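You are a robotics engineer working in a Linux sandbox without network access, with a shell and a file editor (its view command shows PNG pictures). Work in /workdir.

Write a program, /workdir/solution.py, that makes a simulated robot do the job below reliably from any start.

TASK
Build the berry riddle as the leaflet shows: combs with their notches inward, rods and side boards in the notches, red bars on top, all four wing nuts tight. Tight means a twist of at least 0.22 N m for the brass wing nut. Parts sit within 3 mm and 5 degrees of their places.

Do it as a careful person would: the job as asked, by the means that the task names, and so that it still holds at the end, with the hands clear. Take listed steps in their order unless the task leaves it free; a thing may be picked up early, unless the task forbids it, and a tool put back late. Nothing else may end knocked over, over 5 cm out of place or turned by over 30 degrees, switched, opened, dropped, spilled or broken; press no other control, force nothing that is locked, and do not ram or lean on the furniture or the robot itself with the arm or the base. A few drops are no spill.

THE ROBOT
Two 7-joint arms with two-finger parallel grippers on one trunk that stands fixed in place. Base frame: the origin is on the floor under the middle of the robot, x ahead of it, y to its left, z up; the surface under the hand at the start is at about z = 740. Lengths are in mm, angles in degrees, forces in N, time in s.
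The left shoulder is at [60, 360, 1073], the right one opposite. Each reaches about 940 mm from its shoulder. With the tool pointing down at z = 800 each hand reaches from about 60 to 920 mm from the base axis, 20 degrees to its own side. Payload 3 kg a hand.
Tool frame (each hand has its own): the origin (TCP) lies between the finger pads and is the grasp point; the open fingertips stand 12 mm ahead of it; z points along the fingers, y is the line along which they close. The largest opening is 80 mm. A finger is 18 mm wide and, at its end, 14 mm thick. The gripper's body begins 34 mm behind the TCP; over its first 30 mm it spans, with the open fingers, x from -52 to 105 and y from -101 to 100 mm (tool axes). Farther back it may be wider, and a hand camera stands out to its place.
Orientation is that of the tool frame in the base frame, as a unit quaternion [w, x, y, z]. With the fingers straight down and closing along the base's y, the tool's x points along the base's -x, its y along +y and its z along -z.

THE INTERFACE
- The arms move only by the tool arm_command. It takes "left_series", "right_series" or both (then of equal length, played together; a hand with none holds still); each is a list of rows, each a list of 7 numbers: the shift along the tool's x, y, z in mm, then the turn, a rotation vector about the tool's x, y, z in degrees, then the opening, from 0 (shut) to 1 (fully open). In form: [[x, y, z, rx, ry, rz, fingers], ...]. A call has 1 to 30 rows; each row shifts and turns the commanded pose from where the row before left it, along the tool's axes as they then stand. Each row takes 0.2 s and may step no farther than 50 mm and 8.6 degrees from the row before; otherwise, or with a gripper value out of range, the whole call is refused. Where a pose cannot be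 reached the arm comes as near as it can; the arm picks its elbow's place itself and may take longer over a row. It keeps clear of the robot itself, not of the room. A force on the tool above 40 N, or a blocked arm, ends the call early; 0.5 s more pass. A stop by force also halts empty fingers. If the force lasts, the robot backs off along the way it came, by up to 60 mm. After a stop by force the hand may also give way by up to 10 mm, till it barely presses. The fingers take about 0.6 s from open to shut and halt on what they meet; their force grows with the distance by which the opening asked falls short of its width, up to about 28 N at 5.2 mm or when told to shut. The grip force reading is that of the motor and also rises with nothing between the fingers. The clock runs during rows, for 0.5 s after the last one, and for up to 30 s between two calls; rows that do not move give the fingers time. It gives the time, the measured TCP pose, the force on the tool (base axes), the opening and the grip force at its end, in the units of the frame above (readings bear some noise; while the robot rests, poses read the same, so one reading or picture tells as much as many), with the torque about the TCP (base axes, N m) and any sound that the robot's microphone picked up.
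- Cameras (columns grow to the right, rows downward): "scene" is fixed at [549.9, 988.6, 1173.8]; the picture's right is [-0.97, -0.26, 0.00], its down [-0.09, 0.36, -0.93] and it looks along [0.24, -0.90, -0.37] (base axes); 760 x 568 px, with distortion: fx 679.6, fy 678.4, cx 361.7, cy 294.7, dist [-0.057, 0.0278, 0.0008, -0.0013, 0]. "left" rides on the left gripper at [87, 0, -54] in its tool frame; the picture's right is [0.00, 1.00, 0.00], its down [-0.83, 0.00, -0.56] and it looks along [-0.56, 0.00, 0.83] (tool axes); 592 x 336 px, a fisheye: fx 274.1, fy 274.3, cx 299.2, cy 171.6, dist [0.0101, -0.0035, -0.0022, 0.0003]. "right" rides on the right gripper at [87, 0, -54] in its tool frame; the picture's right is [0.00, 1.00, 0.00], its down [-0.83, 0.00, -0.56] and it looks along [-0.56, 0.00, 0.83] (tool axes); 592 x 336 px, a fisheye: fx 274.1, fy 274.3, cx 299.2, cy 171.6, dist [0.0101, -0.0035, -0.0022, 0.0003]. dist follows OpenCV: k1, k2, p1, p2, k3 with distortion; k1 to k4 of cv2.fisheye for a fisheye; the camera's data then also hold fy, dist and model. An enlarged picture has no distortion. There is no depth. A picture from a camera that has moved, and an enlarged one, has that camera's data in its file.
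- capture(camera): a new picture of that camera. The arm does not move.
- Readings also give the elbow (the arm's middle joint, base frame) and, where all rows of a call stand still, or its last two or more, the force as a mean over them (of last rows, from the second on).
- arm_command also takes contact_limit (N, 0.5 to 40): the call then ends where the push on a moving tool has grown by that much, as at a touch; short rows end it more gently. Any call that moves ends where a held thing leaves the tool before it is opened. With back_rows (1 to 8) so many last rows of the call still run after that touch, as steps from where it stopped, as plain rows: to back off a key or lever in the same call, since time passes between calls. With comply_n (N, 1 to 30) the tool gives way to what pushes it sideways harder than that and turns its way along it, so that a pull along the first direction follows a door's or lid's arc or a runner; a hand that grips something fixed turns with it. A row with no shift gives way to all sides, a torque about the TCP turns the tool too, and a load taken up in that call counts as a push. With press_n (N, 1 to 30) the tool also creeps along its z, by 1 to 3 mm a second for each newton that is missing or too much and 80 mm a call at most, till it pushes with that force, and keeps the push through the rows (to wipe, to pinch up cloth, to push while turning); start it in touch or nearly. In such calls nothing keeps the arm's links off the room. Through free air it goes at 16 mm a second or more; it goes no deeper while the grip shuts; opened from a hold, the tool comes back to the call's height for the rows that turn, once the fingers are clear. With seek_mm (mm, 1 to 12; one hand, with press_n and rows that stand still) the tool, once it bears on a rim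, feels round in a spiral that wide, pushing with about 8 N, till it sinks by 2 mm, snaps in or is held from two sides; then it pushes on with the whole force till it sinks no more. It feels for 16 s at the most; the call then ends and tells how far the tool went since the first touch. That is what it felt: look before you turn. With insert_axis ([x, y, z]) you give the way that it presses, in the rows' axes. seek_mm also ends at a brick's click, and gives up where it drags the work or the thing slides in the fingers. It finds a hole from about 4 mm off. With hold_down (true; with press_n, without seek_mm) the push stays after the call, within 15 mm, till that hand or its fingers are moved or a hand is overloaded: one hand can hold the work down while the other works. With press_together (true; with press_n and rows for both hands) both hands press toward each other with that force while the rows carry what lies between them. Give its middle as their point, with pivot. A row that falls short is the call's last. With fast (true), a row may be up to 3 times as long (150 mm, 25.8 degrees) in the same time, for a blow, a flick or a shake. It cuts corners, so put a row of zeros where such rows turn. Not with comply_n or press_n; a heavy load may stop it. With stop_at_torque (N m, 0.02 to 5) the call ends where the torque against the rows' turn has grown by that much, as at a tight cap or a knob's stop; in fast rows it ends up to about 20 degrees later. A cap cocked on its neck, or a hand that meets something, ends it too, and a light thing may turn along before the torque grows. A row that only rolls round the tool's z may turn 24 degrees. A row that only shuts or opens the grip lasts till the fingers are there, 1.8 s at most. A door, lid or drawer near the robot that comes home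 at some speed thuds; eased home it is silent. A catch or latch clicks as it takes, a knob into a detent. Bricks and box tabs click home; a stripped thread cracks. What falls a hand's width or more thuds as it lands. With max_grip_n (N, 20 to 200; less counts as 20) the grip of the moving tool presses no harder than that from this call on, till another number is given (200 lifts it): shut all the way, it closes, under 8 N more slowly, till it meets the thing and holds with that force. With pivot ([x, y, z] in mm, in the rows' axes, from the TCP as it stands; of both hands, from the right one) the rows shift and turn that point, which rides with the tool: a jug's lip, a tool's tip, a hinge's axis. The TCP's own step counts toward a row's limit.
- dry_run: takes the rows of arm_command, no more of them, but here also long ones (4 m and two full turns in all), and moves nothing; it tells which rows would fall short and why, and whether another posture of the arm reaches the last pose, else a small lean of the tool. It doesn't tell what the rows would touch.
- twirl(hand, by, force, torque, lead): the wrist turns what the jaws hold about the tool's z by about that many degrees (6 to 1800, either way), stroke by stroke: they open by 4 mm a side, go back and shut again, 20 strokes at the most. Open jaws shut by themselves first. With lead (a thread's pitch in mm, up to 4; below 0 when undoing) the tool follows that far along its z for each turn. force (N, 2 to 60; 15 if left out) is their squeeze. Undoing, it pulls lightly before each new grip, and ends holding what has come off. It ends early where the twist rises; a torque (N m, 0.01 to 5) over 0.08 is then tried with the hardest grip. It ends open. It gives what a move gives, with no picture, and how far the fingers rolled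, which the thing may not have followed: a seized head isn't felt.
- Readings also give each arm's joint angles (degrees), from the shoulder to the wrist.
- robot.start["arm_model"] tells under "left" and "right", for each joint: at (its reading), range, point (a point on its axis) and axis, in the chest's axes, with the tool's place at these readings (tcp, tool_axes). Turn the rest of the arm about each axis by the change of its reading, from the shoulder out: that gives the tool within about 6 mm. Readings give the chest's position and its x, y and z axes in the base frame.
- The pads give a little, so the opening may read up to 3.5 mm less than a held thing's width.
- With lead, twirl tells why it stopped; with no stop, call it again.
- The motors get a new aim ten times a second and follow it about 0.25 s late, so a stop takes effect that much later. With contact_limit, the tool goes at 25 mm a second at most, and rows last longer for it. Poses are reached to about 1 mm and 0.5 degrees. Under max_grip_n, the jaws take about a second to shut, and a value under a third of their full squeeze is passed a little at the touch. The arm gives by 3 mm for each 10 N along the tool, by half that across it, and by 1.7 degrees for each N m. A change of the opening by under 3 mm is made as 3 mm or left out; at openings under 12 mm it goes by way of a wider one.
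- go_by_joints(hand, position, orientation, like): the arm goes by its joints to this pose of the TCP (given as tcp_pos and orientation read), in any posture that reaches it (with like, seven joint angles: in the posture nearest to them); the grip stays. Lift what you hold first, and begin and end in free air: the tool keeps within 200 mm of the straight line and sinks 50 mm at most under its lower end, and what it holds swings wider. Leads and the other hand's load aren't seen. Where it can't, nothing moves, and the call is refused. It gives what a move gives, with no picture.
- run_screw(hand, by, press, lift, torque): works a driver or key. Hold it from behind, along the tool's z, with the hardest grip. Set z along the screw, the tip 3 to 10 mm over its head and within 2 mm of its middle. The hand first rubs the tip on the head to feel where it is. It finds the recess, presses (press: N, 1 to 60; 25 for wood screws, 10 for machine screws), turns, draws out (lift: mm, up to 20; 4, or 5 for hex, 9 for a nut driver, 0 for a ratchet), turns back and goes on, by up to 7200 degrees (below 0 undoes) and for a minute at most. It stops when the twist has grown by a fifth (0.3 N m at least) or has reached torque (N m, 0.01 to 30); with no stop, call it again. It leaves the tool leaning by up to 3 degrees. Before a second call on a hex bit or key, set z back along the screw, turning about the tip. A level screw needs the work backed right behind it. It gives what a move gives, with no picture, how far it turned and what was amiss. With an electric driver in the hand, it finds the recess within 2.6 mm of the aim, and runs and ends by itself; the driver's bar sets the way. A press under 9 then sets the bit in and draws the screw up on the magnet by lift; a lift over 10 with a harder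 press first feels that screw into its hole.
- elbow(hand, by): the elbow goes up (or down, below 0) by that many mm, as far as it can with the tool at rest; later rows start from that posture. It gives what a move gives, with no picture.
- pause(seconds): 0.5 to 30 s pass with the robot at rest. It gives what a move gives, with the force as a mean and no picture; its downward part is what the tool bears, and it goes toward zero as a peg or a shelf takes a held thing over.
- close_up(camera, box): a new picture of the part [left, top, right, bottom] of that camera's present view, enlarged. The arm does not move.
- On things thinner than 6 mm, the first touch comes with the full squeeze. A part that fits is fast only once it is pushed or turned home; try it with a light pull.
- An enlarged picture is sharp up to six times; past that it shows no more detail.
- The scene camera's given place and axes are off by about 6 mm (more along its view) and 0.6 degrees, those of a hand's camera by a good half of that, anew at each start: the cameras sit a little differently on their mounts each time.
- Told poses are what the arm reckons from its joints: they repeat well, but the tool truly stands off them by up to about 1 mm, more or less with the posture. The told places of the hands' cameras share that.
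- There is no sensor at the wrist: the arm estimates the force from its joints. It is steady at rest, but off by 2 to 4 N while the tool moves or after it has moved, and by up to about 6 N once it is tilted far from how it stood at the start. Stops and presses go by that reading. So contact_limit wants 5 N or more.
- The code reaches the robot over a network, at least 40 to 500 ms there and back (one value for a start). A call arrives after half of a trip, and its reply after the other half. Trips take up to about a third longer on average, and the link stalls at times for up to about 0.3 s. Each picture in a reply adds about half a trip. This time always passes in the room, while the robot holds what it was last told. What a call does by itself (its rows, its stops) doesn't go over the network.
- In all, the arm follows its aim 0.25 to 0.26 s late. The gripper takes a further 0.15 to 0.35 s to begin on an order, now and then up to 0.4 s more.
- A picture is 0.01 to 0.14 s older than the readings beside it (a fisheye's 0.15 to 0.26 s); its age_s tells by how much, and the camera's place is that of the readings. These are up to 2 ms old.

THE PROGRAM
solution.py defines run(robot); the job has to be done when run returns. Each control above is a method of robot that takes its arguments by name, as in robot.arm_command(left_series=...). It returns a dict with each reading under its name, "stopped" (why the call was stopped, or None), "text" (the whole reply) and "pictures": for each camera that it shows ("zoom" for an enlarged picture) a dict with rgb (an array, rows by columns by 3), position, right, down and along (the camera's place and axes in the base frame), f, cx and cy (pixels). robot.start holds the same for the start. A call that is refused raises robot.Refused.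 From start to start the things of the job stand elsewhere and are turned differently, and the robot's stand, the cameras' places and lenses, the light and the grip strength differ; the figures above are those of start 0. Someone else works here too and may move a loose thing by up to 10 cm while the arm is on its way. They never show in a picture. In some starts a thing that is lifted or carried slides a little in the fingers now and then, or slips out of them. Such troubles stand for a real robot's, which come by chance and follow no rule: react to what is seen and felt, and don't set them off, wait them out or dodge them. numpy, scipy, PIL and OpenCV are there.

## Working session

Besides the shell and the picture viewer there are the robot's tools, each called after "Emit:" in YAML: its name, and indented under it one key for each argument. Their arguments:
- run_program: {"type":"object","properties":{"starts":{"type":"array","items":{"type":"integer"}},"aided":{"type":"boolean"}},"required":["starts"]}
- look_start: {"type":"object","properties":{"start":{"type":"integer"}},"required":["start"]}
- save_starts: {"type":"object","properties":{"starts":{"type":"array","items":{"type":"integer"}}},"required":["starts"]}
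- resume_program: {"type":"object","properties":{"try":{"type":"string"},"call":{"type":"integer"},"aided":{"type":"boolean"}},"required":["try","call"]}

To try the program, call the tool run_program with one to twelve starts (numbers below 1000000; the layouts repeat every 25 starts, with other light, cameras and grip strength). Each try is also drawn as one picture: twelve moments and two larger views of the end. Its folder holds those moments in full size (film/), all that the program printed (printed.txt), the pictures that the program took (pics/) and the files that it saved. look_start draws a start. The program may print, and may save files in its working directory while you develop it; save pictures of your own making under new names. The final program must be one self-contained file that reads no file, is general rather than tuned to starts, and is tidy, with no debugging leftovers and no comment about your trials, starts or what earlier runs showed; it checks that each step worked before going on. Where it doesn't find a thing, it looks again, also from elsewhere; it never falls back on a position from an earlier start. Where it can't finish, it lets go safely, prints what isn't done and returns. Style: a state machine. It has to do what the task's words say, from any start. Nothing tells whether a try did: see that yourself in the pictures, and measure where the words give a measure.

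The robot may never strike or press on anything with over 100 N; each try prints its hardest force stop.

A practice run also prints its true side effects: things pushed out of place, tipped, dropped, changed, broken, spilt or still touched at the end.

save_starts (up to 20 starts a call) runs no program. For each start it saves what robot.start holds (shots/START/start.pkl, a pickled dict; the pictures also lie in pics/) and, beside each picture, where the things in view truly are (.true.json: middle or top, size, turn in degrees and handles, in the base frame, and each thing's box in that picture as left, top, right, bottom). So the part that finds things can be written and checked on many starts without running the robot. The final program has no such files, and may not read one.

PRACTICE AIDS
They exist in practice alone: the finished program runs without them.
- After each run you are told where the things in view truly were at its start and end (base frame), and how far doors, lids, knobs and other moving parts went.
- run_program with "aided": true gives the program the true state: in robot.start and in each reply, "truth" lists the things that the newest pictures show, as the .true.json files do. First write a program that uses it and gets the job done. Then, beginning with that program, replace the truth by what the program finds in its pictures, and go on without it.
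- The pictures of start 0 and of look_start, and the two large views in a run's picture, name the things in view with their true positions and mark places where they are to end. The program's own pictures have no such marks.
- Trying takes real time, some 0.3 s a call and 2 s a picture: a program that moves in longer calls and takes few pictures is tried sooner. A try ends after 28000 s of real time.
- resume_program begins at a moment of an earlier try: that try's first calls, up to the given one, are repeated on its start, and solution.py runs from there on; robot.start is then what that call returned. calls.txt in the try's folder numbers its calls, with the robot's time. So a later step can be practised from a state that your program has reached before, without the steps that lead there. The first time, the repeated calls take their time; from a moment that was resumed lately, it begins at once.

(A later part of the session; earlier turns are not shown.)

```bash
cd /workdir; sed -n 1,330p src/70_states.py
```

```text
# ---------------------------------------------------------------- the job

class State(enum.Enum):
    CALIBRATE = enum.auto()
    SURVEY = enum.auto()
    SEARCH = enum.auto()
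    CHOOSE = enum.auto()
    DRAW_BASE = enum.auto()
    PICK = enum.auto()
    HAND_OVER = enum.auto()
    PARK = enum.auto()
    APPROACH = enum.auto()
    AIM = enum.auto()
    ENTER = enum.auto()
    SEAT = enum.auto()
    CHECK = enum.auto()
    TIGHTEN = enum.auto()
    RECOVER = enum.auto()
    FINISH = enum.auto()


LOOK_Z, SEARCH_Z = TABLE_Z + 175, TABLE_Z + 230
MEETING = (680, 0, TRAVEL_Z + 20)   # where the hands pass a part over
MOST_SETBACKS, MOST_PARKINGS = 30, 30
GOOD_FIT = 0.5

# How far a part may lie from where it is thought to be: along its x, y, z and about them.
ON_TABLE = {BASE: [8, 8, 1, 0.2, 0.2, 2], COMB: [8, 5, 1, 0.3, 0.3, 2], BAR: [8, 5, 1, 0.3, 0.3, 2],
            BOARD: [14, 5, 1, 0.5, 0.3, 2], ROD: [16, 5, 5, 0, 2, 2], NUT: [5, 5, 1, 1, 1, 20]}
# The same for a carried part, in the tool's axes.
IN_HAND = {COMB: [8, 1, 5, 1, 5, 0.5], BAR: [8, 1, 5, 1, 5, 0.5], BOARD: [8, 0.6, 5, 1, 5, 0.4],
           ROD: [8, 0.6, 5, 0, 5, 0.4], NUT: [2.5, 0.6, 3, 2, 10, 25]}
# Where the aim goes at each further attempt at a seat, along the tool's x and y.
FEELERS = [(0, 0), (0, 0), (1, 0), (-1, 0), (0, 0.7), (0, -0.7), (0, 0)]

PLAIN_TIP, PITCH = 5.5, 1.0   # a nut slides so far on to its stud before the thread takes it
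TURNING_Z = TABLE_Z + 95.2    # the fingers hold the hub all the way down, and stay clear of the bar
WING_GAP = 47.0               # the open fingers pass round the wings
TIGHT = 0.33                  # N m: the 0.22 that is asked, and half as much again


class Job:
    def __init__(self, robot):
        readings, corrections = dict(robot.start), {"left": np.eye(4), "right": np.eye(4)}
        self.refused = robot.Refused
        self.arms = [Arm(robot, name, readings, corrections) for name in corrections]
        self.arm = self.arms[0]   # the one over the table
        self.bench = Bench(self.arms)
        self.uncalibrated = list(self.arms)
        self.move = None          # the move under way
        self.held = None          # the carried part in the tool's frame
        self.origin = None        # where it was taken from
        self.attempts = 0         # at the present seat
        self.setbacks = 0
        self.surveys = 0          # since the last part was built in
        self.parkings = 0
        self.unsure = False       # of where the loose parts lie
        self.mishap = None        # where the hand was at the last setback
        self.overview = None      # the survey, while parts are being searched for
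        self.places = []          # where to search

    def step(self, state):
        try:
            return getattr(self, state.name.lower())()
        except (Setback, self.refused) as setback:
            print(f"{state.name}: {setback}")
            self.setbacks += 1
            if state is State.FINISH:
                return None
            if self.setbacks > MOST_SETBACKS:
                return State.FINISH
            return State.CHOOSE if isinstance(setback, Misjudged) else State.RECOVER

    # ------------------------------------------------------------ helpers

    def use(self, arm):
        """Only one hand is over the table at a time."""
        for other in self.arms:
            if other is not arm and distance(other.aim, other.home) > 20:
                other.travel(other.home, rest=0)
        self.arm = arm
        return arm

    def refit(self, part, views, reach):
        others, before = self.bench.solids(part), part.pose
        found = reconsider(views, part.shape, locate(views, part.shape, before, reach, others), others)
        if found.support < GOOD_FIT or found.points < 20:
            raise Setback(f"the {part.shape.name} is not where it was")
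        if part is self.bench.base:
            self.bench.set_base(found.pose)
        else:
            part.pose = found.pose
        if np.linalg.norm(difference(before, found.pose)[3:]) > 40:
            raise Misjudged(f"the {part.shape.name} lies otherwise than it seemed to")

    def riddle_points(self):
        return apply(self.bench.base.pose, corners(box(-130, 130, -96, 96, BASE_TOP, STUD_TOP)))

    def hover(self, place, z, yaw, back, aside):
        """Takes the camera over a place, or so far off, as nearly as the arm reaches."""
        arm, pose = self.arm, tool_pose(*place[:2, 3], z, yaw) @ shift(28 + back, aside)
        nearer = unit((arm.shoulder - pose[:3, 3]) * (X + Y))
        arm.travel(next((shift(*nearer * way) @ pose for way in range(0, 200, 10) if arm.slack(shift(*nearer * way) @ pose) > 5), pose))

    def overlook(self, yaw, back=0.0, aside=0.0):
        """A picture of the whole riddle."""
        self.hover(self.bench.base.pose, LOOK_Z, yaw, back, aside)
        return self.arm.look(self.riddle_points())

    def refit_riddle(self, views):
        """All that is built as one piece, then the combs, which have some play on their studs."""
        bench = self.bench
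        built = [part for part in bench.built if part.shape is not NUT]
        others = [part.solid for part in bench.parts if part not in built]
        found = locate(views, joined(built), bench.base.pose, ON_TABLE[BASE], others)
        if found.support < GOOD_FIT or found.points < 100:
            raise Setback("the riddle is not where it was")
        bench.set_base(found.pose)
        for comb in bench.open_combs():
            found = refine(views, COMB, comb.pose, comb.pose, [0.7, 0.7, 0.02, 0, 0, 0.3], bench.solids(comb))
            if found.support > GOOD_FIT:
                comb.pose = found.pose

    def watch_neighbours(self, view, centre):
        """Someone may have moved one of the things that lie near."""
        for part in self.bench.loose:
            if part is not self.move.part and len(around(part.points, centre, 130)):
                share = colour_share([view], "table", (part.shape.cores, part.pose), self.bench.solids(part))
                if share is not None and share > 0.6:
                    raise Setback(f"a {part.shape.name} has been moved")

    def measure_held(self, view):
        """Finds where the carried part is in the fingers, down which it may have slid; tells whether it is seen there."""
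        part, found = self.move.part, Fit(None)
        for slide, widen in [(slide, 1) for slide in (0, 7, 14, 21)] + [(0, [3, 1, 3, 1, 3, 1])]:
            if found.support < 0.7:
                reach = reach_in(self.held, np.multiply(IN_HAND[part.shape], widen))
                other = fit([view], part.shape, view.tool @ shift(z=slide) @ self.held, reach)
                found = other if other.support > found.support + 0.05 and other.points > 20 else found
        if found.support < (0.3 if part.shape is NUT else 0.45):
            return False
        part.pose = unrolled(found.pose) if part.shape is ROD else found.pose
        self.held = inverse(view.tool) @ part.pose
        return True

    def demand_held(self, view):
        if not self.measure_held(view):
            raise Setback(f"the {self.move.part.shape.name} is not seen in the fingers")

    def held_points(self):
        """The stretch of the carried part that the hand's camera can see."""
        points = apply(self.held, self.move.part.shape.skin)
        return apply(self.arm.pose, points[(points[:, 0] > -20) & (points[:, 0] < 115)])

    def seat_pose(self):
        """Where the carried part is to end, the way round that it is carried."""
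        return self.bench.place_of(self.move.seat, self.move.goal)

    def tool_for(self, goal):
        """The tool's pose that brings the carried part to a goal."""
        return goal @ inverse(self.held)

    def let_go(self):
        arm = self.arm
        arm.open(arm.gap + RELEASE_GAP + 1)
        self.held = None
        arm.demand(arm.go(raised(arm.aim, 24), stride=8, rest=0))

    # ------------------------------------------------------------ looking round

    def calibrate(self):
        """Finds how a hand's camera sits, by looking at the base from several sides."""
        arm, bench = self.use(self.uncalibrated[0]), self.bench
        for x, y in ((720, 60), (700, 250), (620, -60)):
            arm.travel(tool_pose(x, y * arm.side, TABLE_Z + 290), gap=FULL_GAP)
            views = [arm.look(corners(box(560, 1000, -230, 230, TABLE_Z, TABLE_Z)))]
            found = Survey(views).find({BASE: 1}, [])
            if found:
                break
        else:
            raise Setback("the base is not seen")
        bench.base = found[0]
        centre = shift(min(bench.base.pose[0, 3], 820), np.clip(bench.base.pose[1, 3], -30, 30), TABLE_Z)
        for x, y, z, yaw, pitch in ((-80, 80, 260, 75, 0), (-70, 60, 170, 0, 0), (-60, 110, 210, -90, 0), (-30, 110, 190, -170, 20)):
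            arm.travel(centre @ tool_pose(x, y * arm.side, z, yaw * arm.side, pitch))
            views.append(arm.look(self.riddle_points()))
        fits = [fit([view], BASE, bench.base.pose, [14, 14, 7, 2, 2, 2]) for view in views]
        if min(found.support for found in fits) < GOOD_FIT:
            raise Setback("the base is not seen well from all sides")
        bench.base.pose, error = calibrate_camera(views, BASE, flat_pose(*bench.base.pose[:2, 3], TABLE_Z, yaw_of(bench.base.pose)), fits)
        if error > 1.5:
            raise Setback("the views of the base do not agree")
        self.uncalibrated.pop(0)
        return State.CALIBRATE if self.uncalibrated else State.SURVEY

    def survey(self):
        """Looks over the whole table; each further survey in a row does so from other places."""
        bench, views = self.bench, []
        x, y, z = ((690, 0, 330), (650, 50, 290), (720, -40, 360))[self.surveys % 3]
        self.surveys, self.unsure = self.surveys + 1, False
        for arm in sorted(self.arms, key=lambda arm: arm is not self.arm):
            self.use(arm)
            for ahead, middle in ((45, 110), (-45, 380)):
                arm.travel(tool_pose(x + ahead * arm.side, (middle + y) * arm.side, TABLE_Z + z), gap=FULL_GAP)
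                views.append(arm.look(corners(box(540, 1000, middle - 230, middle + 230, TABLE_Z, TABLE_Z)) * [1, arm.side, 1]))
        self.overview, bench.loose = Survey(views), []
        if len(bench.built) == 1:
            found = locate(views, BASE, bench.base.pose, ON_TABLE[BASE], bench.solids(bench.base))
            for pose in [found.pose] if found.support > GOOD_FIT else [base.pose for base in self.overview.find({BASE: 1}, [])]:
                bench.set_base(pose @ spin(z=180 * round(wrap(yaw_of(bench.base.pose) - yaw_of(pose)) / 180)))
        bench.loose = self.overview.find(bench.missing(), bench.built)
        self.places = [] if self.mishap is None else [self.mishap]
        if self.surveys > 1:
            self.places += [shift(760, y) for y in (0, 280, -280, 500, -500)]
        return self.look_further()

    def search(self):
        """Looks closely at one place, from four sides, for the parts that the survey has not found."""
        bench, place, views = self.bench, self.places.pop(0), []
        arm = self.use(self.arms[int(place[1, 3] < 0)])
        for back, aside in ((-40, 80), (90, 50), (90, -50), (-40, -80)):
            self.hover(shift(min(place[0, 3], 760), place[1, 3]), SEARCH_Z, 0, back, aside)
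            views.append(arm.look(corners(box(-170, 170, -190, 190, TABLE_Z, TABLE_Z + 50)) + place[:3, 3] * (X + Y)))
        for shape in bench.missing().elements():
            bench.loose += Search(views, shape, bench.parts).find(self.overview.table & ~self.overview.leaflet)
        return self.look_further()

    def look_further(self):
        if self.bench.missing() and self.places:
            return State.SEARCH
        self.bench.take_in(self.overview)
        self.overview = None
        return State.SURVEY if self.bench.missing() and self.surveys < 2 else State.CHOOSE

    def lies_home(self, part, seat, views):
        """Whether the views show a part at its seat rather than riding on something; its pose follows what they show."""
        place, others = self.bench.place_of(seat, part.pose), self.bench.solids(part)
        home = refine(views, part.shape, part.pose, place, [1, 0.7, 0.05, 0.2, 0.02, 0.3], others)
        if home.support < 0.75 and (seat.part or home.support > GOOD_FIT):
            free = fit(views, part.shape, raised(place, 7), [4, 2, 7, 2, 3, 1], others=others)
            ends = part.shape.boxes[:, 1, 0].max() * np.array([X, -X])
            if free.support > home.support + 0.08:
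                if (np.abs(apply(inverse(place) @ free.pose, ends) - ends) > [3, 2.5, 4.5]).any():
                    return False
                home.support = free.support
        part.pose = upright(part.shape, home.pose)
        return home.support > GOOD_FIT

    def check(self):
        """Looks the riddle over from two sides, and notes which seats are filled."""
        bench, yaw = self.bench, heading(self.arm.aim)
        yaw += 90 * self.surveys - wrap(yaw - yaw_of(bench.base.pose), 90)
        views = [self.overlook(yaw, 30 * side, 55 * side) for side in (-1, 1)]
        self.refit_riddle(views)
        for seat in bench.open_seats():
            if seat.part or self.unsure:
                part = seat.part or Part(seat.shape, bench.place_of(seat))
                home = self.lies_home(part, seat, views)
                if seat.part and not home:
                    print(f"CHECK: a {seat.shape.name} does not lie home")
                    self.setbacks, self.unsure = self.setbacks + 1, True
                seat.part = part if home else None
        return State.SURVEY if self.unsure and bench.next_seats() else State.CHOOSE

    def choose(self):
        """Plans the next move."""
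        bench = self.bench
        if bench.site is None:
            bench.choose_site()
        strays = sorted((part for part in bench.loose if part.astray), key=lambda part: -part.points[:, 2].max())
        if strays:
            return self.rescue(strays)
        way = difference(bench.site, bench.base.pose)
        if np.linalg.norm(way[:2]) > (10 if len(bench.built) == 1 else 25) or abs(way[5]) > 8:
            return self.clear_way()
        seats = bench.next_seats()
        for seat in bench.seats:
            if seat.shape is NUT and seat.part and not seat.tight:
                arm = max(self.arms, key=lambda arm: arm.slack(tool_pose(*seat.part.pose[:3, 3])) + 20 * (arm is self.arm))
                self.move = Move(0, arm, seat.part, None, GRIPS[NUT][0], WING_GAP, seat=seat)
                return State.TIGHTEN
        if not seats:
            return State.FINISH
        self.move = bench.plan_build(seats)
        if self.move:
            return State.PICK
        due = [part for part in bench.loose if part.shape is seats[0].shape]
        return self.park_one([(part, seats[0]) for part in due] + [(part, None) for part in bench.neighbours(due)])

    def rescue(self, strays):
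        """What has toppled, or rides on something, is put right before all else."""
        self.unsure, self.mishap = True, strays[0].pose
        self.move = self.bench.plan_righting(strays[0]) if self.parkings < MOST_PARKINGS else None
        if self.move:
            self.parkings += 1
            return State.PICK
        return self.park_one([(part, None) for part in strays + self.bench.neighbours(strays)])

    def clear_way(self):
        """The far studs are out of reach where the base stands, so it is drawn nearer; what is in its way goes aside first."""
        bench = self.bench
        bench.choose_site()
        blockers, _ = bench.in_the_way(bench.site)
        finished = bench.points(bench.built_before(NUT))
        blockers += [part for part in bench.loose if part.shape is NUT and part not in blockers and not bench.picks(part, finished)]
        if blockers:
            return self.park_one([(part, None) for part in sorted(blockers, key=lambda part: part.shape is not NUT)],
                                 bench.base_sweep(bench.site))
        self.move = bench.plan_drag()
        return State.DRAW_BASE if self.move else self.stuck("the base cannot be gripped")

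    def park_one(self, choices, keep_clear=()):
        if self.parkings < MOST_PARKINGS:
            for part, seat in choices:
                for target in [seat] if seat else self.bench.seats_by_need(part):
                    self.move = self.bench.plan_park(part, target, keep_clear)
                    if self.move:
                        self.parkings += 1
                        return State.PICK
        return self.stuck("no way is found to fetch the next part")

    def stuck(self, reason):
        print(reason)
        return State.RECOVER if self.surveys < 4 else State.FINISH

    # ------------------------------------------------------------ moving things on the table

    def take_hold(self):
        """Looks at the part from above and from close by, and shuts the fingers on it."""
        move, arm, part, width = self.move, self.use(self.move.arm), self.move.part, self.move.grip.width
```

```bash
cd /workdir; sed -n 331,620p src/70_states.py
```

```text
        arm.travel(move.lifted, gap=move.gap)
        view = arm.look(np.concatenate([part.points, apply(move.tool, corners(box(-90, 90, -90, 90, 0, 0)))]))
        self.refit(part, [view], ON_TABLE[part.shape])
        self.watch_neighbours(view, move.tool)
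        arm.demand(arm.go(move.lifted, at_height(move.tool, max(move.tool[2, 3] + 32, TABLE_Z + 58)), stride=30))
        view = arm.look(around(part.points, move.tool @ shift(x=30), 110 if part.shape is BASE else 75), margin=25)
        self.refit(part, [view], np.array(ON_TABLE[part.shape]) / 2)
        over = at_height(move.tool, arm.aim[2, 3])
        arm.demand(arm.go(over))
        arm.align(over, max(0.5, (move.gap - width) / 6))
        arm.demand(arm.sink(arm.pose[2, 3] - move.tool[2, 3], 5, limit=7))
        if not arm.shut(width):
            raise Setback(f"the fingers did not shut on the {part.shape.name}")
        return centred(inverse(arm.pose) @ part.pose, move.grasp)

    def draw_base(self):
        arm, bench = self.move.arm, self.bench
        in_hand = self.take_hold()
        way = [base.pose @ inverse(in_hand) for base in bench.base_sweep(bench.site)[1:]]
        arm.demand(arm.go(*way, stride=8, contact_limit=25))
        bench.set_base(arm.pose @ in_hand)
        self.let_go()
        self.refit_riddle([self.overlook(heading(arm.aim))])
        return State.SURVEY

    def pick(self):
        move, arm = self.move, self.move.arm
        self.held = self.take_hold()
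        self.origin, self.attempts = move.part.pose, 0
        arm.demand(arm.go(raised(arm.aim, 16), stride=4, rest=0))
        arm.travel(at_height(arm.aim, move.lifted[2, 3]))
        self.measure_held(arm.look(self.held_points()))
        return State.APPROACH if move.seat else State.HAND_OVER if move.onward else State.PARK

    def hand_over(self):
        """Both hands lean to their own sides, a quarter turn apart, and the other one takes the part by its far end."""
        giver, part, onward = self.arm, self.move.part, self.move.onward
        taker, lean = onward.arm, part.shape.rolled((self.move.roll + onward.roll) / 2)
        giver.travel(min((self.tool_for(flat_pose(*MEETING, yaw) @ lean) for yaw in (0, 180)), key=lambda tool: tool[1, 2] * giver.side))
        self.demand_held(giver.look(self.held_points()))
        tool, back = part.pose @ onward.grasp, shift(z=-50)
        taker.travel(shift(y=120 * taker.side) @ tool @ back, gap=onward.gap)
        taken = not (taker.go(tool @ back, stride=25) or taker.go(tool, stride=5, contact_limit=8)) and taker.shut(onward.grip.width)
        leaver = giver if taken else taker
        if taken:
            self.arm, self.move, self.origin = taker, onward, onward.goal
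            self.held = centred(inverse(taker.pose) @ part.pose, onward.grasp)
        leaver.open(min(leaver.gap + 16, FULL_GAP))
        leaver.demand(leaver.go(leaver.aim @ back, shift(y=120 * leaver.side) @ leaver.aim @ back, stride=20, rest=0))
        self.use(self.arm)
        if not taken:
            raise Setback(f"the {taker.name} hand did not get hold of the {part.shape.name}")
        return State.PARK

    def park(self):
        """Sets the carried part down on the table. If it touches too early, it has slid in the fingers or something is there."""
        move, arm, part = self.move, self.arm, self.move.part
        arm.travel(at_height(self.tool_for(move.goal), TRAVEL_Z))
        seen = self.measure_held(arm.look(self.held_points()))
        tool = self.tool_for(move.goal)
        arm.demand(arm.go(at_height(tool, TRAVEL_Z), raised(tool, 48), stride=30, rest=0))
        arm.sink(48.4, 5, limit=6)
        part.pose = move.goal
        if seen and arm.pose[2, 3] > tool[2, 3] + 2.5:
            self.attempts += 1
            if self.attempts % 2:
                return State.PARK
            self.bench.free[cells(part.points)] = False
            raise Setback(f"the {part.shape.name} met something over the table")
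        self.let_go()
        self.surveys = 0
        if self.unsure:
            return State.RECOVER
        arm.travel(at_height(arm.aim, TRAVEL_Z))
        self.refit(part, [arm.look(part.points)], ON_TABLE[part.shape])
        return State.CHOOSE

    # ------------------------------------------------------------ building in

    def approach(self):
        """Carries the part over the riddle, and measures that."""
        view = self.overlook(heading(self.tool_for(self.seat_pose())))
        self.move.part.pose = view.tool @ self.held
        self.refit_riddle([view])
        return State.AIM

    def aim(self):
        """Holds the part just over its seat and measures the two against each other."""
        arm, bench, shape = self.arm, self.bench, self.move.part.shape
        on_studs = shape not in (ROD, BOARD)
        hover = raised(self.tool_for(self.seat_pose()), ENTRY[shape] + (13 if on_studs else 6))
        arm.demand(arm.go(at_height(hover, max(arm.aim[2, 3], hover[2, 3])), hover, stride=30))
        if on_studs:
            places = [bench.base.pose @ shift(x, y) for x, y in STUD_PLACES]
            mark = min(places, key=lambda place: distance(place, hover @ shift(x=40)))
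            points = apply(mark, corners(box(-8, 8, -8, 8, STUD_TOP - 14, STUD_TOP)))
        else:
            comb = min(bench.open_combs(), key=lambda comb: distance(comb.pose, hover @ MOUNT))
            mark, points = comb.pose, around(comb.points, hover @ shift(x=85), 40)
        view = arm.look(np.concatenate([self.held_points(), points]))
        self.demand_held(view)
        if on_studs:
            play = np.array([1, shape is NUT, 0, 0, 0, 0])   # a comb or a bar hides the stud's top
            found = fit([view], STUD, mark, 2.5 * play, play, bench.solids(bench.base))
        else:
            found = refine([view], COMB, mark, mark, [0.5, 0.5, 0.2, 0, 0, 0], bench.solids(comb))
        if found.support > GOOD_FIT and found.points > 12 and distance(found.pose, mark) < 2.5:
            bench.set_base(shift(*(found.pose[:2, 3] - mark[:2, 3])) @ bench.base.pose)
        hover = raised(self.tool_for(self.seat_pose()), ENTRY[shape] + 3) @ shift(*FEELERS[self.attempts])
        arm.demand(arm.go(raised(hover, 3), hover, stride=8))
        arm.align(hover, *{BOARD: (0.35, 120), ROD: (0.6, 60)}.get(shape, (0.5, 0)))
        return State.ENTER

    def lower(self, depth):
        """Lowers the carried part, and tells whether it went freely or was pushed up in the fingers."""
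        arm, shape, before = self.arm, self.move.part.shape, self.held
        bottom = arm.aim[2, 3] - depth
        stopped = arm.sink(depth, 2, limit=6)
        if shape is NUT:
            stopped = arm.pose[2, 3] > bottom + 2.5
        self.demand_held(arm.look(self.held_points()))
        near_end = np.sign(before[0, 0]) * shape.boxes[:, 1, 0].max() * X
        return not stopped and abs(apply(self.held, near_end) - apply(before, near_end))[2] < 2.2

    def set_outward(self, by):
        """Combs and bars are set outward within their play, which leaves room for the rods and boards."""
        outward = unit((self.seat_pose()[:3, 3] - self.bench.base.pose[:3, 3]) * (X + Y))
        self.arm.demand(self.arm.go(shift(*outward * by) @ self.arm.aim, stride=1))

    def enter(self):
        """Lowers the part a little way into its seat; a bar has to pass the ends of the boards as well."""
        move, arm, shape = self.move, self.arm, self.move.part.shape
        top = arm.aim
        entered = self.lower(3 + min({COMB: 11, BAR: 10, NUT: PLAIN_TIP - 0.5}.get(shape, 7), ENTRY[shape] - move.short))
        if entered and shape is BAR:
            self.set_outward(1.3 + 0.3 * self.attempts)
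            entered = self.lower(9)
        if entered:
            return State.SEAT
        self.attempts += 1
        arm.demand(arm.go(raised(top, 8), stride=5))
        if self.attempts == len(FEELERS):
            raise Setback(f"the {shape.name} does not go into its seat")
        return State.APPROACH if self.attempts % 3 == 1 else State.AIM

    def seat(self):
        """Lowers the part home and lets it go."""
        move, arm, shape = self.move, self.arm, self.move.part.shape
        goal = self.seat_pose()
        if shape is COMB:
            arm.demand(arm.sink(arm.aim[2, 3] - self.tool_for(goal)[2, 3] - 2, 5, limit=10))
            self.set_outward(1.6)
        if shape is NUT:
            arm.open(WING_GAP)
            self.held, move.part.pose = None, raised(goal, ENTRY[NUT] - PLAIN_TIP)
        else:
            if not move.short:
                arm.sink(arm.aim[2, 3] - self.tool_for(goal)[2, 3] + 0.3, 4, limit=8)
            move.part.pose = goal
            self.let_go()
        self.bench.build_in(move.part, move.seat)
        self.surveys = 0
        return State.TIGHTEN if shape is NUT else State.CHECK

    # ------------------------------------------------------------ the nuts

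    def measure_nut(self):
        """Fits the nut on its stud, and tells how high it stands over the bar."""
        nut, home = self.move.part, self.bench.place_of(self.move.seat)
        view = self.arm.look(apply(home, corners(box(-18, 18, -18, 18, 0, 26))), margin=45)
        found = Fit(nut.pose, 0.33)
        for turn in (0, -45, 45, 90):
            if found.support < GOOD_FIT:
                guess = flat_pose(*home[:2, 3], nut.pose[2, 3], yaw_of(nut.pose) + turn)
                found = max(found, fit([view], NUT, guess, [2, 2, 3, 0, 0, 25], [0.5, 0.5, 3, 0, 0, 25]), key=lambda each: each.support)
        nut.pose = found.pose
        return found.pose[2, 3] - home[2, 3]

    def grip_nut(self, start):
        """Goes round the wings with open fingers, and shuts them on the hub."""
        arm = self.arm
        arm.opening, arm.least_gap = WING_GAP / FULL_GAP, 0.0
        arm.demand(arm.play([STILL] + arm.path(arm.aim, [start], 9)))
        if not arm.shut(self.move.grip.width):
            if arm.gap < 2 * STUD_RADIUS + 1:
                self.move.seat.part = None
            raise Setback("the fingers did not shut on the nut")

    def turn_nut(self, end, pace, press, enough):
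        """Turns the gripped nut till the hand is at the end of its stroke; tells whether the twist became enough."""
        arm = self.arm
        while (way := (heading(arm.aim) - heading(end) + 90) % 360 - 90) > 2:
            count = math.ceil(way / pace)
            stopped = arm.play([np.array([0, 0, way / 360 * PITCH + press, 0, 0, way]) / count] * count, stop_at_torque=0.35)
            press = 0.0
            if stopped or arm.twist > enough / 2:
                for _ in range(6):
                    arm.play([np.array([0, 0, 0, 0, 0, 4]), STILL, STILL])
                    if not enough / 4 < arm.twist < enough:
                        break
                if arm.twist >= enough:
                    return True
        return False

    def tighten(self):
        """Runs the nut down in half turns, the last ones slowly.

        The twist that it bears is the reading with the fingers shut, less the reading when they have opened.
        """
        seat, nut, arm = self.move.seat, self.move.part, self.use(self.move.arm)
        last = arm.azimuth(nut.pose) + arm.side * np.mean(arm.roll_range) - 90

        def at(yaw):
            return tool_pose(*self.bench.place_of(seat)[:2, 3], TURNING_Z, yaw)

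        def along_wings():
            return at(last + 15 + (yaw_of(nut.pose) - last - 15) % 180)

        if distance(arm.aim, at(0)) > 12:
            self.refit_riddle([self.overlook(heading(along_wings()))])
            arm.travel(raised(along_wings(), 22), gap=WING_GAP)
            arm.demand(arm.sink(22, 5, limit=7))
        height, start, idle = self.measure_nut(), along_wings(), 0.0
        for _ in range(30):
            self.grip_nut(start)
            if self.turn_nut(at(last), 22.5 if height > 1.6 else 6, 1.2 * (height > 5), idle + TIGHT + 0.12):
                loaded = arm.twist
                arm.open(WING_GAP)
                idle, nut.pose = arm.twist, flat_pose(*nut.pose[:2, 3], self.bench.place_of(seat)[2, 3], heading(arm.aim) + 32)
                height, start = self.measure_nut(), along_wings()
                if loaded - idle >= TIGHT:
                    break
            else:
                start, height = at(last + 180), height - PITCH * ((heading(start) - last) % 360) / 360
        else:
            raise Setback("the nut does not become tight")
        arm.demand(arm.go(raised(arm.aim, 24), stride=12, rest=0))
        if height > 2.5:
            raise Setback("the nut binds before it is down")
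        seat.tight = True
        return State.CHOOSE

    # ------------------------------------------------------------ setbacks and the end

    def free_hand(self):
        """Lets go, and rises."""
        arm = self.arm
        self.held = None
        if arm.aim[2, 3] < TRAVEL_Z - 1:
            if arm.gap > 1 and not arm.opening:
                arm.open(arm.gap + RELEASE_GAP)
            arm.least_gap = 0.0
            arm.travel(at_height(arm.aim, TRAVEL_Z))

    def recover(self):
        """A part that the hand still holds goes back, or to another free place; then the robot looks at how things stand."""
        if self.uncalibrated:
            return State.CALIBRATE
        self.unsure, self.attempts = True, 0
        if self.held is not None and self.arm.least_gap:
            move = dataclasses.replace(self.move, goal=self.origin, seat=None, onward=None)
            if self.move.goal is self.origin or Part(move.part.shape, self.origin).astray:
                move = self.bench.plan_park(move.part, picks=[move]) or move
            self.move = move
            return State.PARK
        if self.held is not None or self.arm.aim[2, 3] < TRAVEL_Z - 1:
            self.mishap = self.arm.pose
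        self.free_hand()
        return State.CHECK if len(self.bench.built) > 1 else State.SURVEY

    def finish(self):
        """Sets down what the hand may hold, clears the hands away and tells what is left to do."""
        for seat in self.bench.seats:
            if not seat.part:
                print(f"Not done: a {seat.shape.name} is not in its place.")
            elif seat.shape is NUT and not seat.tight:
                print("Not done: a nut is not tight.")
        if self.held is not None and self.arm.least_gap:
            self.arm.travel(at_height(self.tool_for(self.origin), TRAVEL_Z))
            self.arm.sink(TRAVEL_Z - self.tool_for(self.origin)[2, 3], 5, limit=6)
        self.free_hand()
        self.use(None)
        return None


def run(robot):
    job, state = Job(robot), State.CALIBRATE
    while state:
        state = job.step(state)
```

```bash
cd /workdir; cat src/40_survey.py src/45_search.py
```

```text
# ---------------------------------------------------------------- finding the parts on the table

CELL = 2.0
GRID = np.stack(np.meshgrid(np.arange(440, 1100, CELL), np.arange(-760, 760, CELL), [TABLE_Z], indexing="ij"), -1)[:, :, 0]
CLUTTER_HEIGHT = 16.0

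# The height of the top, and the rectangles (weight, length, width) that add up to that top and to its surround.
LOOKS = {
    BASE: (32, [(1, 258, 190), (-1, 216, 168)], [(1, 300, 232), (-1, 272, 204), (1, 190, 130)]),
    BAR: (26, [(1, 190, 22)], [(1, 222, 46), (-1, 198, 30)]),
    COMB: (20, [(1, 190, 22)], [(1, 222, 46), (-1, 198, 30)]),
    BOARD: (26, [(1, 214, 6)], [(1, 286, 50), (-1, 254, 26)]),
    ROD: (14, [(1, 238, 6)], [(1, 282, 38), (-1, 254, 18)]),
    NUT: (12, [(1, 30, 6), (1, 14, 14)], [(1, 58, 42), (-1, 46, 26)]),
}
SEARCH_REACH = {BASE: [12, 12, 4, 0.7, 0.7, 3], BAR: [14, 10, 0, 0, 0, 3], COMB: [14, 10, 0, 0, 0, 3],
                BOARD: [20, 14, 0, 0, 0, 3], ROD: [12, 7, 7, 0, 2, 2], NUT: [6, 6, 0, 0, 0, 25]}
# The rolls at which a toppled part comes to rest; with its ends swapped, they give all the ways that it can lie.
TOPPLED = {BAR: (90,), BOARD: (90, 180), COMB: (90, 180, -90), NUT: (90, 122, 180)}


class Part:
    def __init__(self, shape, pose):
        self.shape, self.pose = shape, pose

    @property
    def solid(self):
        return self.shape.boxes, self.pose

    @property
    def points(self):
        return apply(self.pose, self.shape.skin)

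    @property
    def astray(self):
        """Whether it has toppled, or rides on something."""
        return laid_level(self.shape, self.pose) is None


def joined(parts):
    """Parts that sit squarely on the first of them, as one shape in its frame."""
    shape = Shape("riddle", None, 0)
    for part in parts:
        place = inverse(parts[0].pose) @ part.pose
        place[:3, :3] = place[:3, :3].round()
        edges, rounds = part.shape.edges[::2 if part.shape is BASE else 3] @ place[:3, :3].T, part.shape.rounds[::6]
        shape.add_edges(edges[:, 0] + place[:3, 3], *edges[:, 1:].transpose(1, 0, 2))
        shape.rounds = np.r_[shape.rounds, np.c_[apply(place, rounds[:, :3]), rounds[:, 3:6] @ place[:3, :3].T, rounds[:, 6]]]
        shape.cores = np.r_[shape.cores, np.sort(apply(place, part.shape.cores), axis=1)]
    return shape


def cells(points):
    """Where points lie on the grid."""
    index = np.round((points[..., :2] - GRID[0, 0, :2]) / CELL).astype(int)
    return tuple(np.clip(index, 0, np.array(GRID.shape[:2]) - 1).T)


def laid_level(shape, pose):
    """The pose lying level on the table, or a rod's on the rack; None where it is far from that."""
    heights = TABLE_Z + ROD_RADIUS + np.array([0, RACK_HEIGHT]) if shape is ROD else [TABLE_Z]
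    z = min(heights, key=lambda height: abs(height - pose[2, 3]))
    level = abs(pose[2, 0]) < 0.05 and tilt_of(pose) < 8 or shape is NUT and tilt_of(pose) < 25
    return flat_pose(*pose[:2, 3], z, yaw_of(pose)) if level and abs(z - pose[2, 3]) < 4.5 else None


def upright(shape, pose):
    """A rod's roll means nothing, and a bar is the same upside down."""
    if shape in (ROD, BAR) and pose[2, 2] < -0.7:
        pose = pose @ shape.rolled(180)
    return unrolled(pose) if shape is ROD else pose


def reach_in(axes, reach):
    """A reach that is given in some frame, in the nearest of these other axes."""
    return (np.reshape(reach, (2, 3)) @ np.abs(axes[:3, :3]).round()).ravel()


def locate(views, shape, guess, reach, others):
    """Fits a part that lies somewhere; one picture tells little of its height, so it is taken to lie level if it may."""
    found = fit(views, shape, guess, reach_in(spin(x=90 * round(roll_of(guess) / 90)), reach), others=others)
    level = laid_level(shape, found.pose)
    if level is not None:
        laid = refine(views, shape, level, level, [reach[0], reach[1], 0.03, 0, 0, reach[5]], others)
        if laid.support > found.support - 0.12:
            return laid
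    return Fit(upright(shape, found.pose), found.support, found.points)


def reconsider(views, shape, found, others):
    """Where the fit of a part is doubtful, it may lie on another of its faces."""
    best = found
    if 0.2 < found.support < 0.8 and shape in TOPPLED:
        middle = found.pose @ shift(*shape.spine[10])
        for roll, way in itertools.product((0, *TOPPLED[shape]), (0, 180)):
            other = locate(views, shape, shape.lying(middle @ spin(z=way), roll), SEARCH_REACH[shape], others)
            if other.support > max(best.support, found.support + 0.1) and other.points > found.points / 2:
                best = other
    return best


def from_above(view, image, height=0.0):
    """An image of the view, laid on the grid at a height over the table."""
    pixels, depth = view.project(GRID.reshape(-1, 3) + height * Z)
    pixels[depth < 20] = -9
    return cv2.remap(image.astype(np.float32), pixels.reshape(*GRID.shape[:2], 2).astype(np.float32), None, cv2.INTER_LINEAR)


def cover(view, solids, margin):
    """The pixels that these solids cover."""
    mask = np.zeros(view.rgb.shape[:2], np.uint8)
    for boxes, pose in solids:
        for block in boxes:
            pixels, depth = view.project(apply(pose, corners(block + [[-margin], [margin]])))
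            if depth.min() > 5:
                cv2.fillConvexPoly(mask, cv2.convexHull(np.clip(pixels, -9999, 9999).round().astype(np.int32)), 1)
    return mask > 0


def colour_share(views, colour, solid, others):
    """How much of what the views would show of a solid has a colour; None where they show too little of it."""
    hits = total = 0
    for view in views:
        boxes, pose = solid
        mask = cover(view, [(boxes[boxes[:, 1, 2] > 3], pose)], -0.5) & ~cover(view, others + view.screens, 0.5)
        hits, total = hits + view.colours[colour][mask].sum(), total + mask.sum()
    return hits / total if total > 60 else None


def hull(mask):
    filled = np.zeros(mask.shape, np.uint8)
    if mask.any():
        cv2.fillConvexPoly(filled, cv2.convexHull(cv2.findNonZero(mask.astype(np.uint8))), 1)
    return filled > 0


def patches_of(mask, least):
    """The connected patches of at least so many cells."""
    labels, _ = ndimage.label(mask)
    return [labels == label for label in 1 + np.flatnonzero(np.bincount(labels.ravel())[1:] >= least)]


class Survey:
    """What a set of views from above tells of the table."""

    def __init__(self, views):
        self.views = views
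        self.bare = np.any([from_above(view, view.colours["table"]) > 0.5 for view in views], axis=0)
        white = np.any([from_above(view, view.colours["white"] & ~cover(view, view.screens, 4)) > 0.5 for view in views], axis=0)
        nothing = np.zeros_like(self.bare)
        blue = ndimage.binary_closing(ndimage.binary_opening(self.bare, iterations=2), iterations=3)
        self.table = hull(max(patches_of(blue, 500), key=np.sum, default=nothing))
        self.inner = ndimage.binary_erosion(self.table, iterations=5)
        white = ndimage.binary_opening(white & ~self.bare & ndimage.binary_dilation(self.table, iterations=15), iterations=2)
        self.leaflet = hull(max(patches_of(white, 300), key=lambda patch: GRID[patch, 0].mean(), default=nothing))

    def clutter(self, known):
        """The cells on which something stands that is none of the known parts: the rods' rack, say."""
        solids = [part.solid for part in known]
        strange = np.any([from_above(view, view.colours["bright"] & ~cover(view, solids + view.screens, 3.0), CLUTTER_HEIGHT) > 0.5
                          for view in self.views], axis=0)
        strange = ndimage.binary_opening(strange & self.inner & ~self.bare & ~self.leaflet, np.ones((4, 4)))
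        return ndimage.binary_closing(strange, np.ones((13, 13)))

    def candidates(self, view, shape, known):
        """Places where one view shows a patch of the shape's size and colour, as (score, pose)."""
        height, inside, around = LOOKS[shape]
        valid = from_above(view, ~cover(view, view.screens + [part.solid for part in known], 1.0), height)
        valid *= from_above(view, np.ones(view.rgb.shape[:2]), height) > 0.99
        shown = from_above(view, view.colours[shape.colour], height) * valid * (self.table & ~self.leaflet)
        patches = ndimage.binary_opening(shown > 0.5, np.ones((3, 3))) | (shape is BOARD) & (shown > 0.5)
        area = sum(weight * length * width for weight, length, width in inside) / CELL ** 2
        if patches.sum() < 0.3 * area:
            return []
        centre, radius = cv2.minEnclosingCircle(cv2.findNonZero(patches.astype(np.uint8)))
        half, both, found = int(radius) + 20, np.dstack([shown, valid]), []
        for yaw in np.arange(0, 180, 15.0 if shape is NUT else 2.5 if shape in (ROD, BOARD) else 4.0):
            c, s = math.cos(math.radians(yaw)), math.sin(math.radians(yaw))
            turn = np.array([[s, c], [c, -s]])
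            to_grid = np.c_[turn, centre - turn @ [half, half]]
            turned = cv2.warpAffine(both, to_grid, (2 * half, 2 * half), flags=cv2.INTER_LINEAR | cv2.WARP_INVERSE_MAP)
            top, rim = (sum(weight * cv2.boxFilter(turned, -1, (int(length / CELL), int(width / CELL)), normalize=False)
                            for weight, length, width in rectangles) for rectangles in (inside, around))
            score = top[..., 0] / (0.5 * np.maximum(top[..., 1], 0.5 * area) + 0.5 * area)
            score -= (4 if shape is NUT else 1) * (rim[..., 0] + 2) / (rim[..., 1] + 2)
            for row, column in np.argwhere((score > 0.4) & (score >= cv2.dilate(score, np.ones((9, 21))))):
                j, i = to_grid @ [column, row, 1]
                z = TABLE_Z + (12 if shape is ROD else 0)
                found.append((score[row, column], flat_pose(*(GRID[0, 0, :2] + CELL * np.array([i, j])), z, yaw)))
        return found

    def match(self, shape, guess, others):
        """The shape fitted near a guess, and a score for it."""
        ways = (0, 180) if shape is COMB else (0,)
        best = max((locate(self.views, shape, guess @ spin(z=way), SEARCH_REACH[shape], others) for way in ways),
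                   key=lambda found: found.support)
        share = colour_share(self.views, shape.colour, (shape.cores, best.pose), others) or 0.0
        doubt = 0.15 * Part(shape, best.pose).astray
        return (best.support - doubt) * min(1.0, share / 0.6) * self.inner[cells(best.pose[:3, 3])], best

    def find(self, wanted, known):
        """Finds so many more parts of each shape, besides the known ones."""
        found = []
        for group in ((BASE,), (BAR,), (COMB,), (BOARD, ROD), (NUT,)):
            shapes = [shape for shape in group if shape in wanted]
            matches, others = [], [part.solid for part in known + found]
            for shape in shapes:
                tried = []
                places = [place for view in self.views for place in self.candidates(view, shape, known + found)]
                for _, guess in sorted(places, key=lambda place: -place[0]):
                    if len(tried) < 4 + sum(2 * wanted[s] for s in shapes) and not any(alike(guess, pose) for pose in tried):
                        tried.append(guess)
                        matches.append((*self.match(shape, guess, others), shape))
            for score, best, shape in sorted(matches, key=lambda match: -match[0]):
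                if (score > 0.5 and sum(other.shape is shape for other in found) < wanted[shape]
                        and has_room(Part(shape, best.pose), known + found)):
                    found.append(Part(shape, reconsider(self.views, shape, best, others).pose))
        return found


def alike(a, b):
    along, across = np.abs(difference(a, b)[:2])
    return along < 25 and across < 14 and (abs(wrap(yaw_of(a) - yaw_of(b), 180)) < 9 or along < 10)


def overlap(a, b):
    """Whether one part would reach into another."""
    into = inverse(b.pose) @ a.pose
    return ((box_distance(apply(into, a.shape.skin), b.shape.boxes) < -2.5).mean() > 0.04
            or (box_distance(apply(into, a.shape.spine), b.shape.boxes) < 3).mean() > 0.15)


def has_room(part, others):
    return part.points[:, 2].min() > TABLE_Z - 4 and not any(overlap(part, other) or overlap(other, part) for other in others)


# ---------------------------------------------------------------- finding a part that has fallen

STRAY_HEIGHTS = np.arange(3.0, 112.0, 2.5)
STRAY_REACH = {BAR: [14, 9, 9, 16, 3, 3], COMB: [14, 9, 9, 16, 3, 3], BOARD: [18, 9, 9, 16, 3, 3], ROD: [20, 9, 9, 0, 3, 3],
               NUT: [7, 7, 7, 18, 18, 18]}


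def doubled(directions):
    """Directions at twice their angles, so that opposite ones are the same."""
    x, y = directions[..., 0], directions[..., 1]
    return unit(np.stack([x * x - y * y, 2 * x * y], -1))


class Search:
    """Looks for one part, lying in any way, by the edges beside its colour that none of the known parts accounts for."""

    def __init__(self, views, shape, known):
        self.views, self.shape, self.known = views, shape, known
        self.solids = [part.solid for part in known]
        self.masks, self.fields = zip(*map(self.strange_edges, views))

    def strange_edges(self, view):
        """Their pixels, and for every pixel the doubled normal of the nearest one, which fades with the distance."""
        colours = cv2.GaussianBlur(view.lab, (0, 0), 0.8) * np.float32([0.6, 1, 1])
        across, down = (cv2.Sobel(colours, -1, i, 1 - i) for i in (1, 0))
        normals = unit(np.dstack([(across ** 2 - down ** 2).sum(2), 2 * (across * down).sum(2)]))
        mask = cv2.Canny((10 * across).astype(np.int16), (10 * down).astype(np.int16), 60, 140, L2gradient=True) > 0
        mask &= ndimage.binary_dilation(view.colours[self.shape.colour], iterations=2) & ~cover(view, view.screens, 2)
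        scans = [Scan(view, part.shape, part.pose, [other.solid for other in self.known if other is not part]) for part in self.known]
        expected = KDTree(np.concatenate([np.c_[scan.pixels, 6 * doubled(scan.normals)] for scan in scans]))
        mask[mask] = expected.query(np.c_[np.argwhere(mask)[:, ::-1], 6 * normals[mask]])[0] > 4
        apart, nearest = ndimage.distance_transform_edt(~mask, return_indices=True)
        return mask, (normals[tuple(nearest)] * np.exp(-apart ** 2 / 6)[..., None]).astype(np.float32)

    def evidence(self, lines):
        """For each of the points of each line, how well the views that see it show a strange edge along the line."""
        total, count = 0.0, 0.5
        for view, field in zip(self.views, self.fields):
            pixels = view.project(lines.reshape(-1, 3))[0].reshape(*lines.shape[:2], 2)
            inside = ((pixels > 0) & (pixels < view.size)).all(2)
            agreement = -(sample(field, pixels) * doubled(pixels[:, -1:] - pixels[:, :1])).sum(2)
            total, count = total + inside * np.maximum(agreement, 0) ** 2, count + inside
        return total / count

    def long_edges(self):
        """Poses along straight edges of the part's length, as (score, pose); the other views tell how high each end lies."""
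        reach, found = self.shape.spine[-1, 0], []
        for view, mask in zip(self.views, self.masks):
            strokes = cv2.HoughLinesP(mask.astype(np.uint8), 1, math.radians(0.5), 25, minLineLength=45, maxLineGap=30)
            for stroke in sorted([] if strokes is None else strokes.reshape(-1, 2, 2), key=lambda ends: -math.dist(*ends))[:30]:
                rays = np.c_[(stroke - view.centre) / view.f, [1, 1]] @ view.pose[:3, :3].T
                ends = [view.pose[:3, 3] + np.outer((TABLE_Z + STRAY_HEIGHTS - view.pose[2, 3]) / ray[2], ray) for ray in rays]
                a, b = (np.reshape(points, (-1, 3)) for points in np.broadcast_arrays(ends[0][:, None], ends[1][None]))
                lying = np.abs(unit(b - a)[:, 2]) < 0.6
                a, b = a[lying], b[lying]
                best = np.argmax(self.evidence(np.linspace(a, b, 24, axis=1)).mean(1))
                axis = unit(b[best] - a[best])
                line = (a[best] + b[best]) / 2 + np.outer(np.arange(-2 * reach, 2 * reach, 2.0), axis)
                scores = ndimage.uniform_filter1d(self.evidence(line[None])[0], int(reach), mode="constant")
                pose = unrolled(frame(line[np.argmax(scores)], np.c_[axis, np.cross(Z, axis), Z]))
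                found.append((scores.max(), pose))
        return found

    def knots(self):
        """Places where the views agree on a knot of edges, as (score, pose)."""
        blurred = [cv2.GaussianBlur(mask.astype(np.float32), (0, 0), 8) for mask in self.masks]
        heights = STRAY_HEIGHTS[2::3]
        scores = np.dstack([np.sort([from_above(view, image, height) for view, image in zip(self.views, blurred)], axis=0)[1]
                            for height in heights])
        peaks = np.argwhere((scores > 0.02) & (scores >= ndimage.maximum_filter(scores, (15, 15, 99))))
        return [(scores[i, j, k], shift(*GRID[i, j] + heights[k] * Z)) for i, j, k in peaks]

    def guesses(self, pose):
        """The ways that the part might lie with an upper edge along this pose, or a nut with its middle at it."""
        shape, middle = self.shape, self.shape.spine[10]
        if shape is NUT:
            return [pose @ spin(z=yaw) @ spin(x=roll) @ shift(*-middle) for roll in (0, 60, *TOPPLED[NUT]) for yaw in range(0, 360, 30)]
        if shape is ROD:
            return [pose @ shift(y=side) for side in (-5, 5)]
        edges = np.array([[0, y, z] for y in (shape.skin[:, 1].min(), shape.skin[:, 1].max()) for z in (0, 2 * middle[2])])
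        return [pose @ spin(x=roll) @ shift(*-edge) for roll in range(0, 180 if shape is BAR else 360, 30) for edge in edges
                if apply(spin(x=roll), edge - middle)[2] > 1]

    def score(self, found):
        """The fit's support, less where its edges are not strange ones or its faces not of its colour."""
        shown = [(sample(field, scan.pixels[:, None])[:, 0] * doubled(scan.normals)).sum(1) > 0.5
                 for view, field in zip(self.views, self.fields) for scan in scans_of([view], self.shape, found.pose, self.solids)]
        if found.points < 60 or not has_room(Part(self.shape, found.pose), self.known):
            return 0.0
        share = colour_share(self.views, self.shape.colour, (self.shape.cores, found.pose), []) or 0.0
        return found.support * min(1.0, np.concatenate(shown).mean() / 0.45) * min(1.0, share / 0.6)

    def find(self, table):
        """A list with the part, if it is seen over this part of the grid."""
        tried, fits = [], []
        for _, pose in sorted(self.knots() if self.shape is NUT else self.long_edges(), key=lambda place: -place[0]):
            if len(tried) < 5 and table[cells(pose[:3, 3])] and not any(alike(pose, other) for other in tried):
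                tried.append(pose)
                fits += [fit(self.views, self.shape, guess, STRAY_REACH[self.shape], others=self.solids) for guess in self.guesses(pose)]
                best = max(fits, key=self.score)
                if self.score(best) > 0.75:
                    break
                fits = [best]
        if not fits:
            return []
        best = max(best, locate(self.views, self.shape, best.pose, STRAY_REACH[self.shape], self.solids), key=self.score)
        return [Part(self.shape, upright(self.shape, best.pose))] if self.score(best) > 0.5 else []
```

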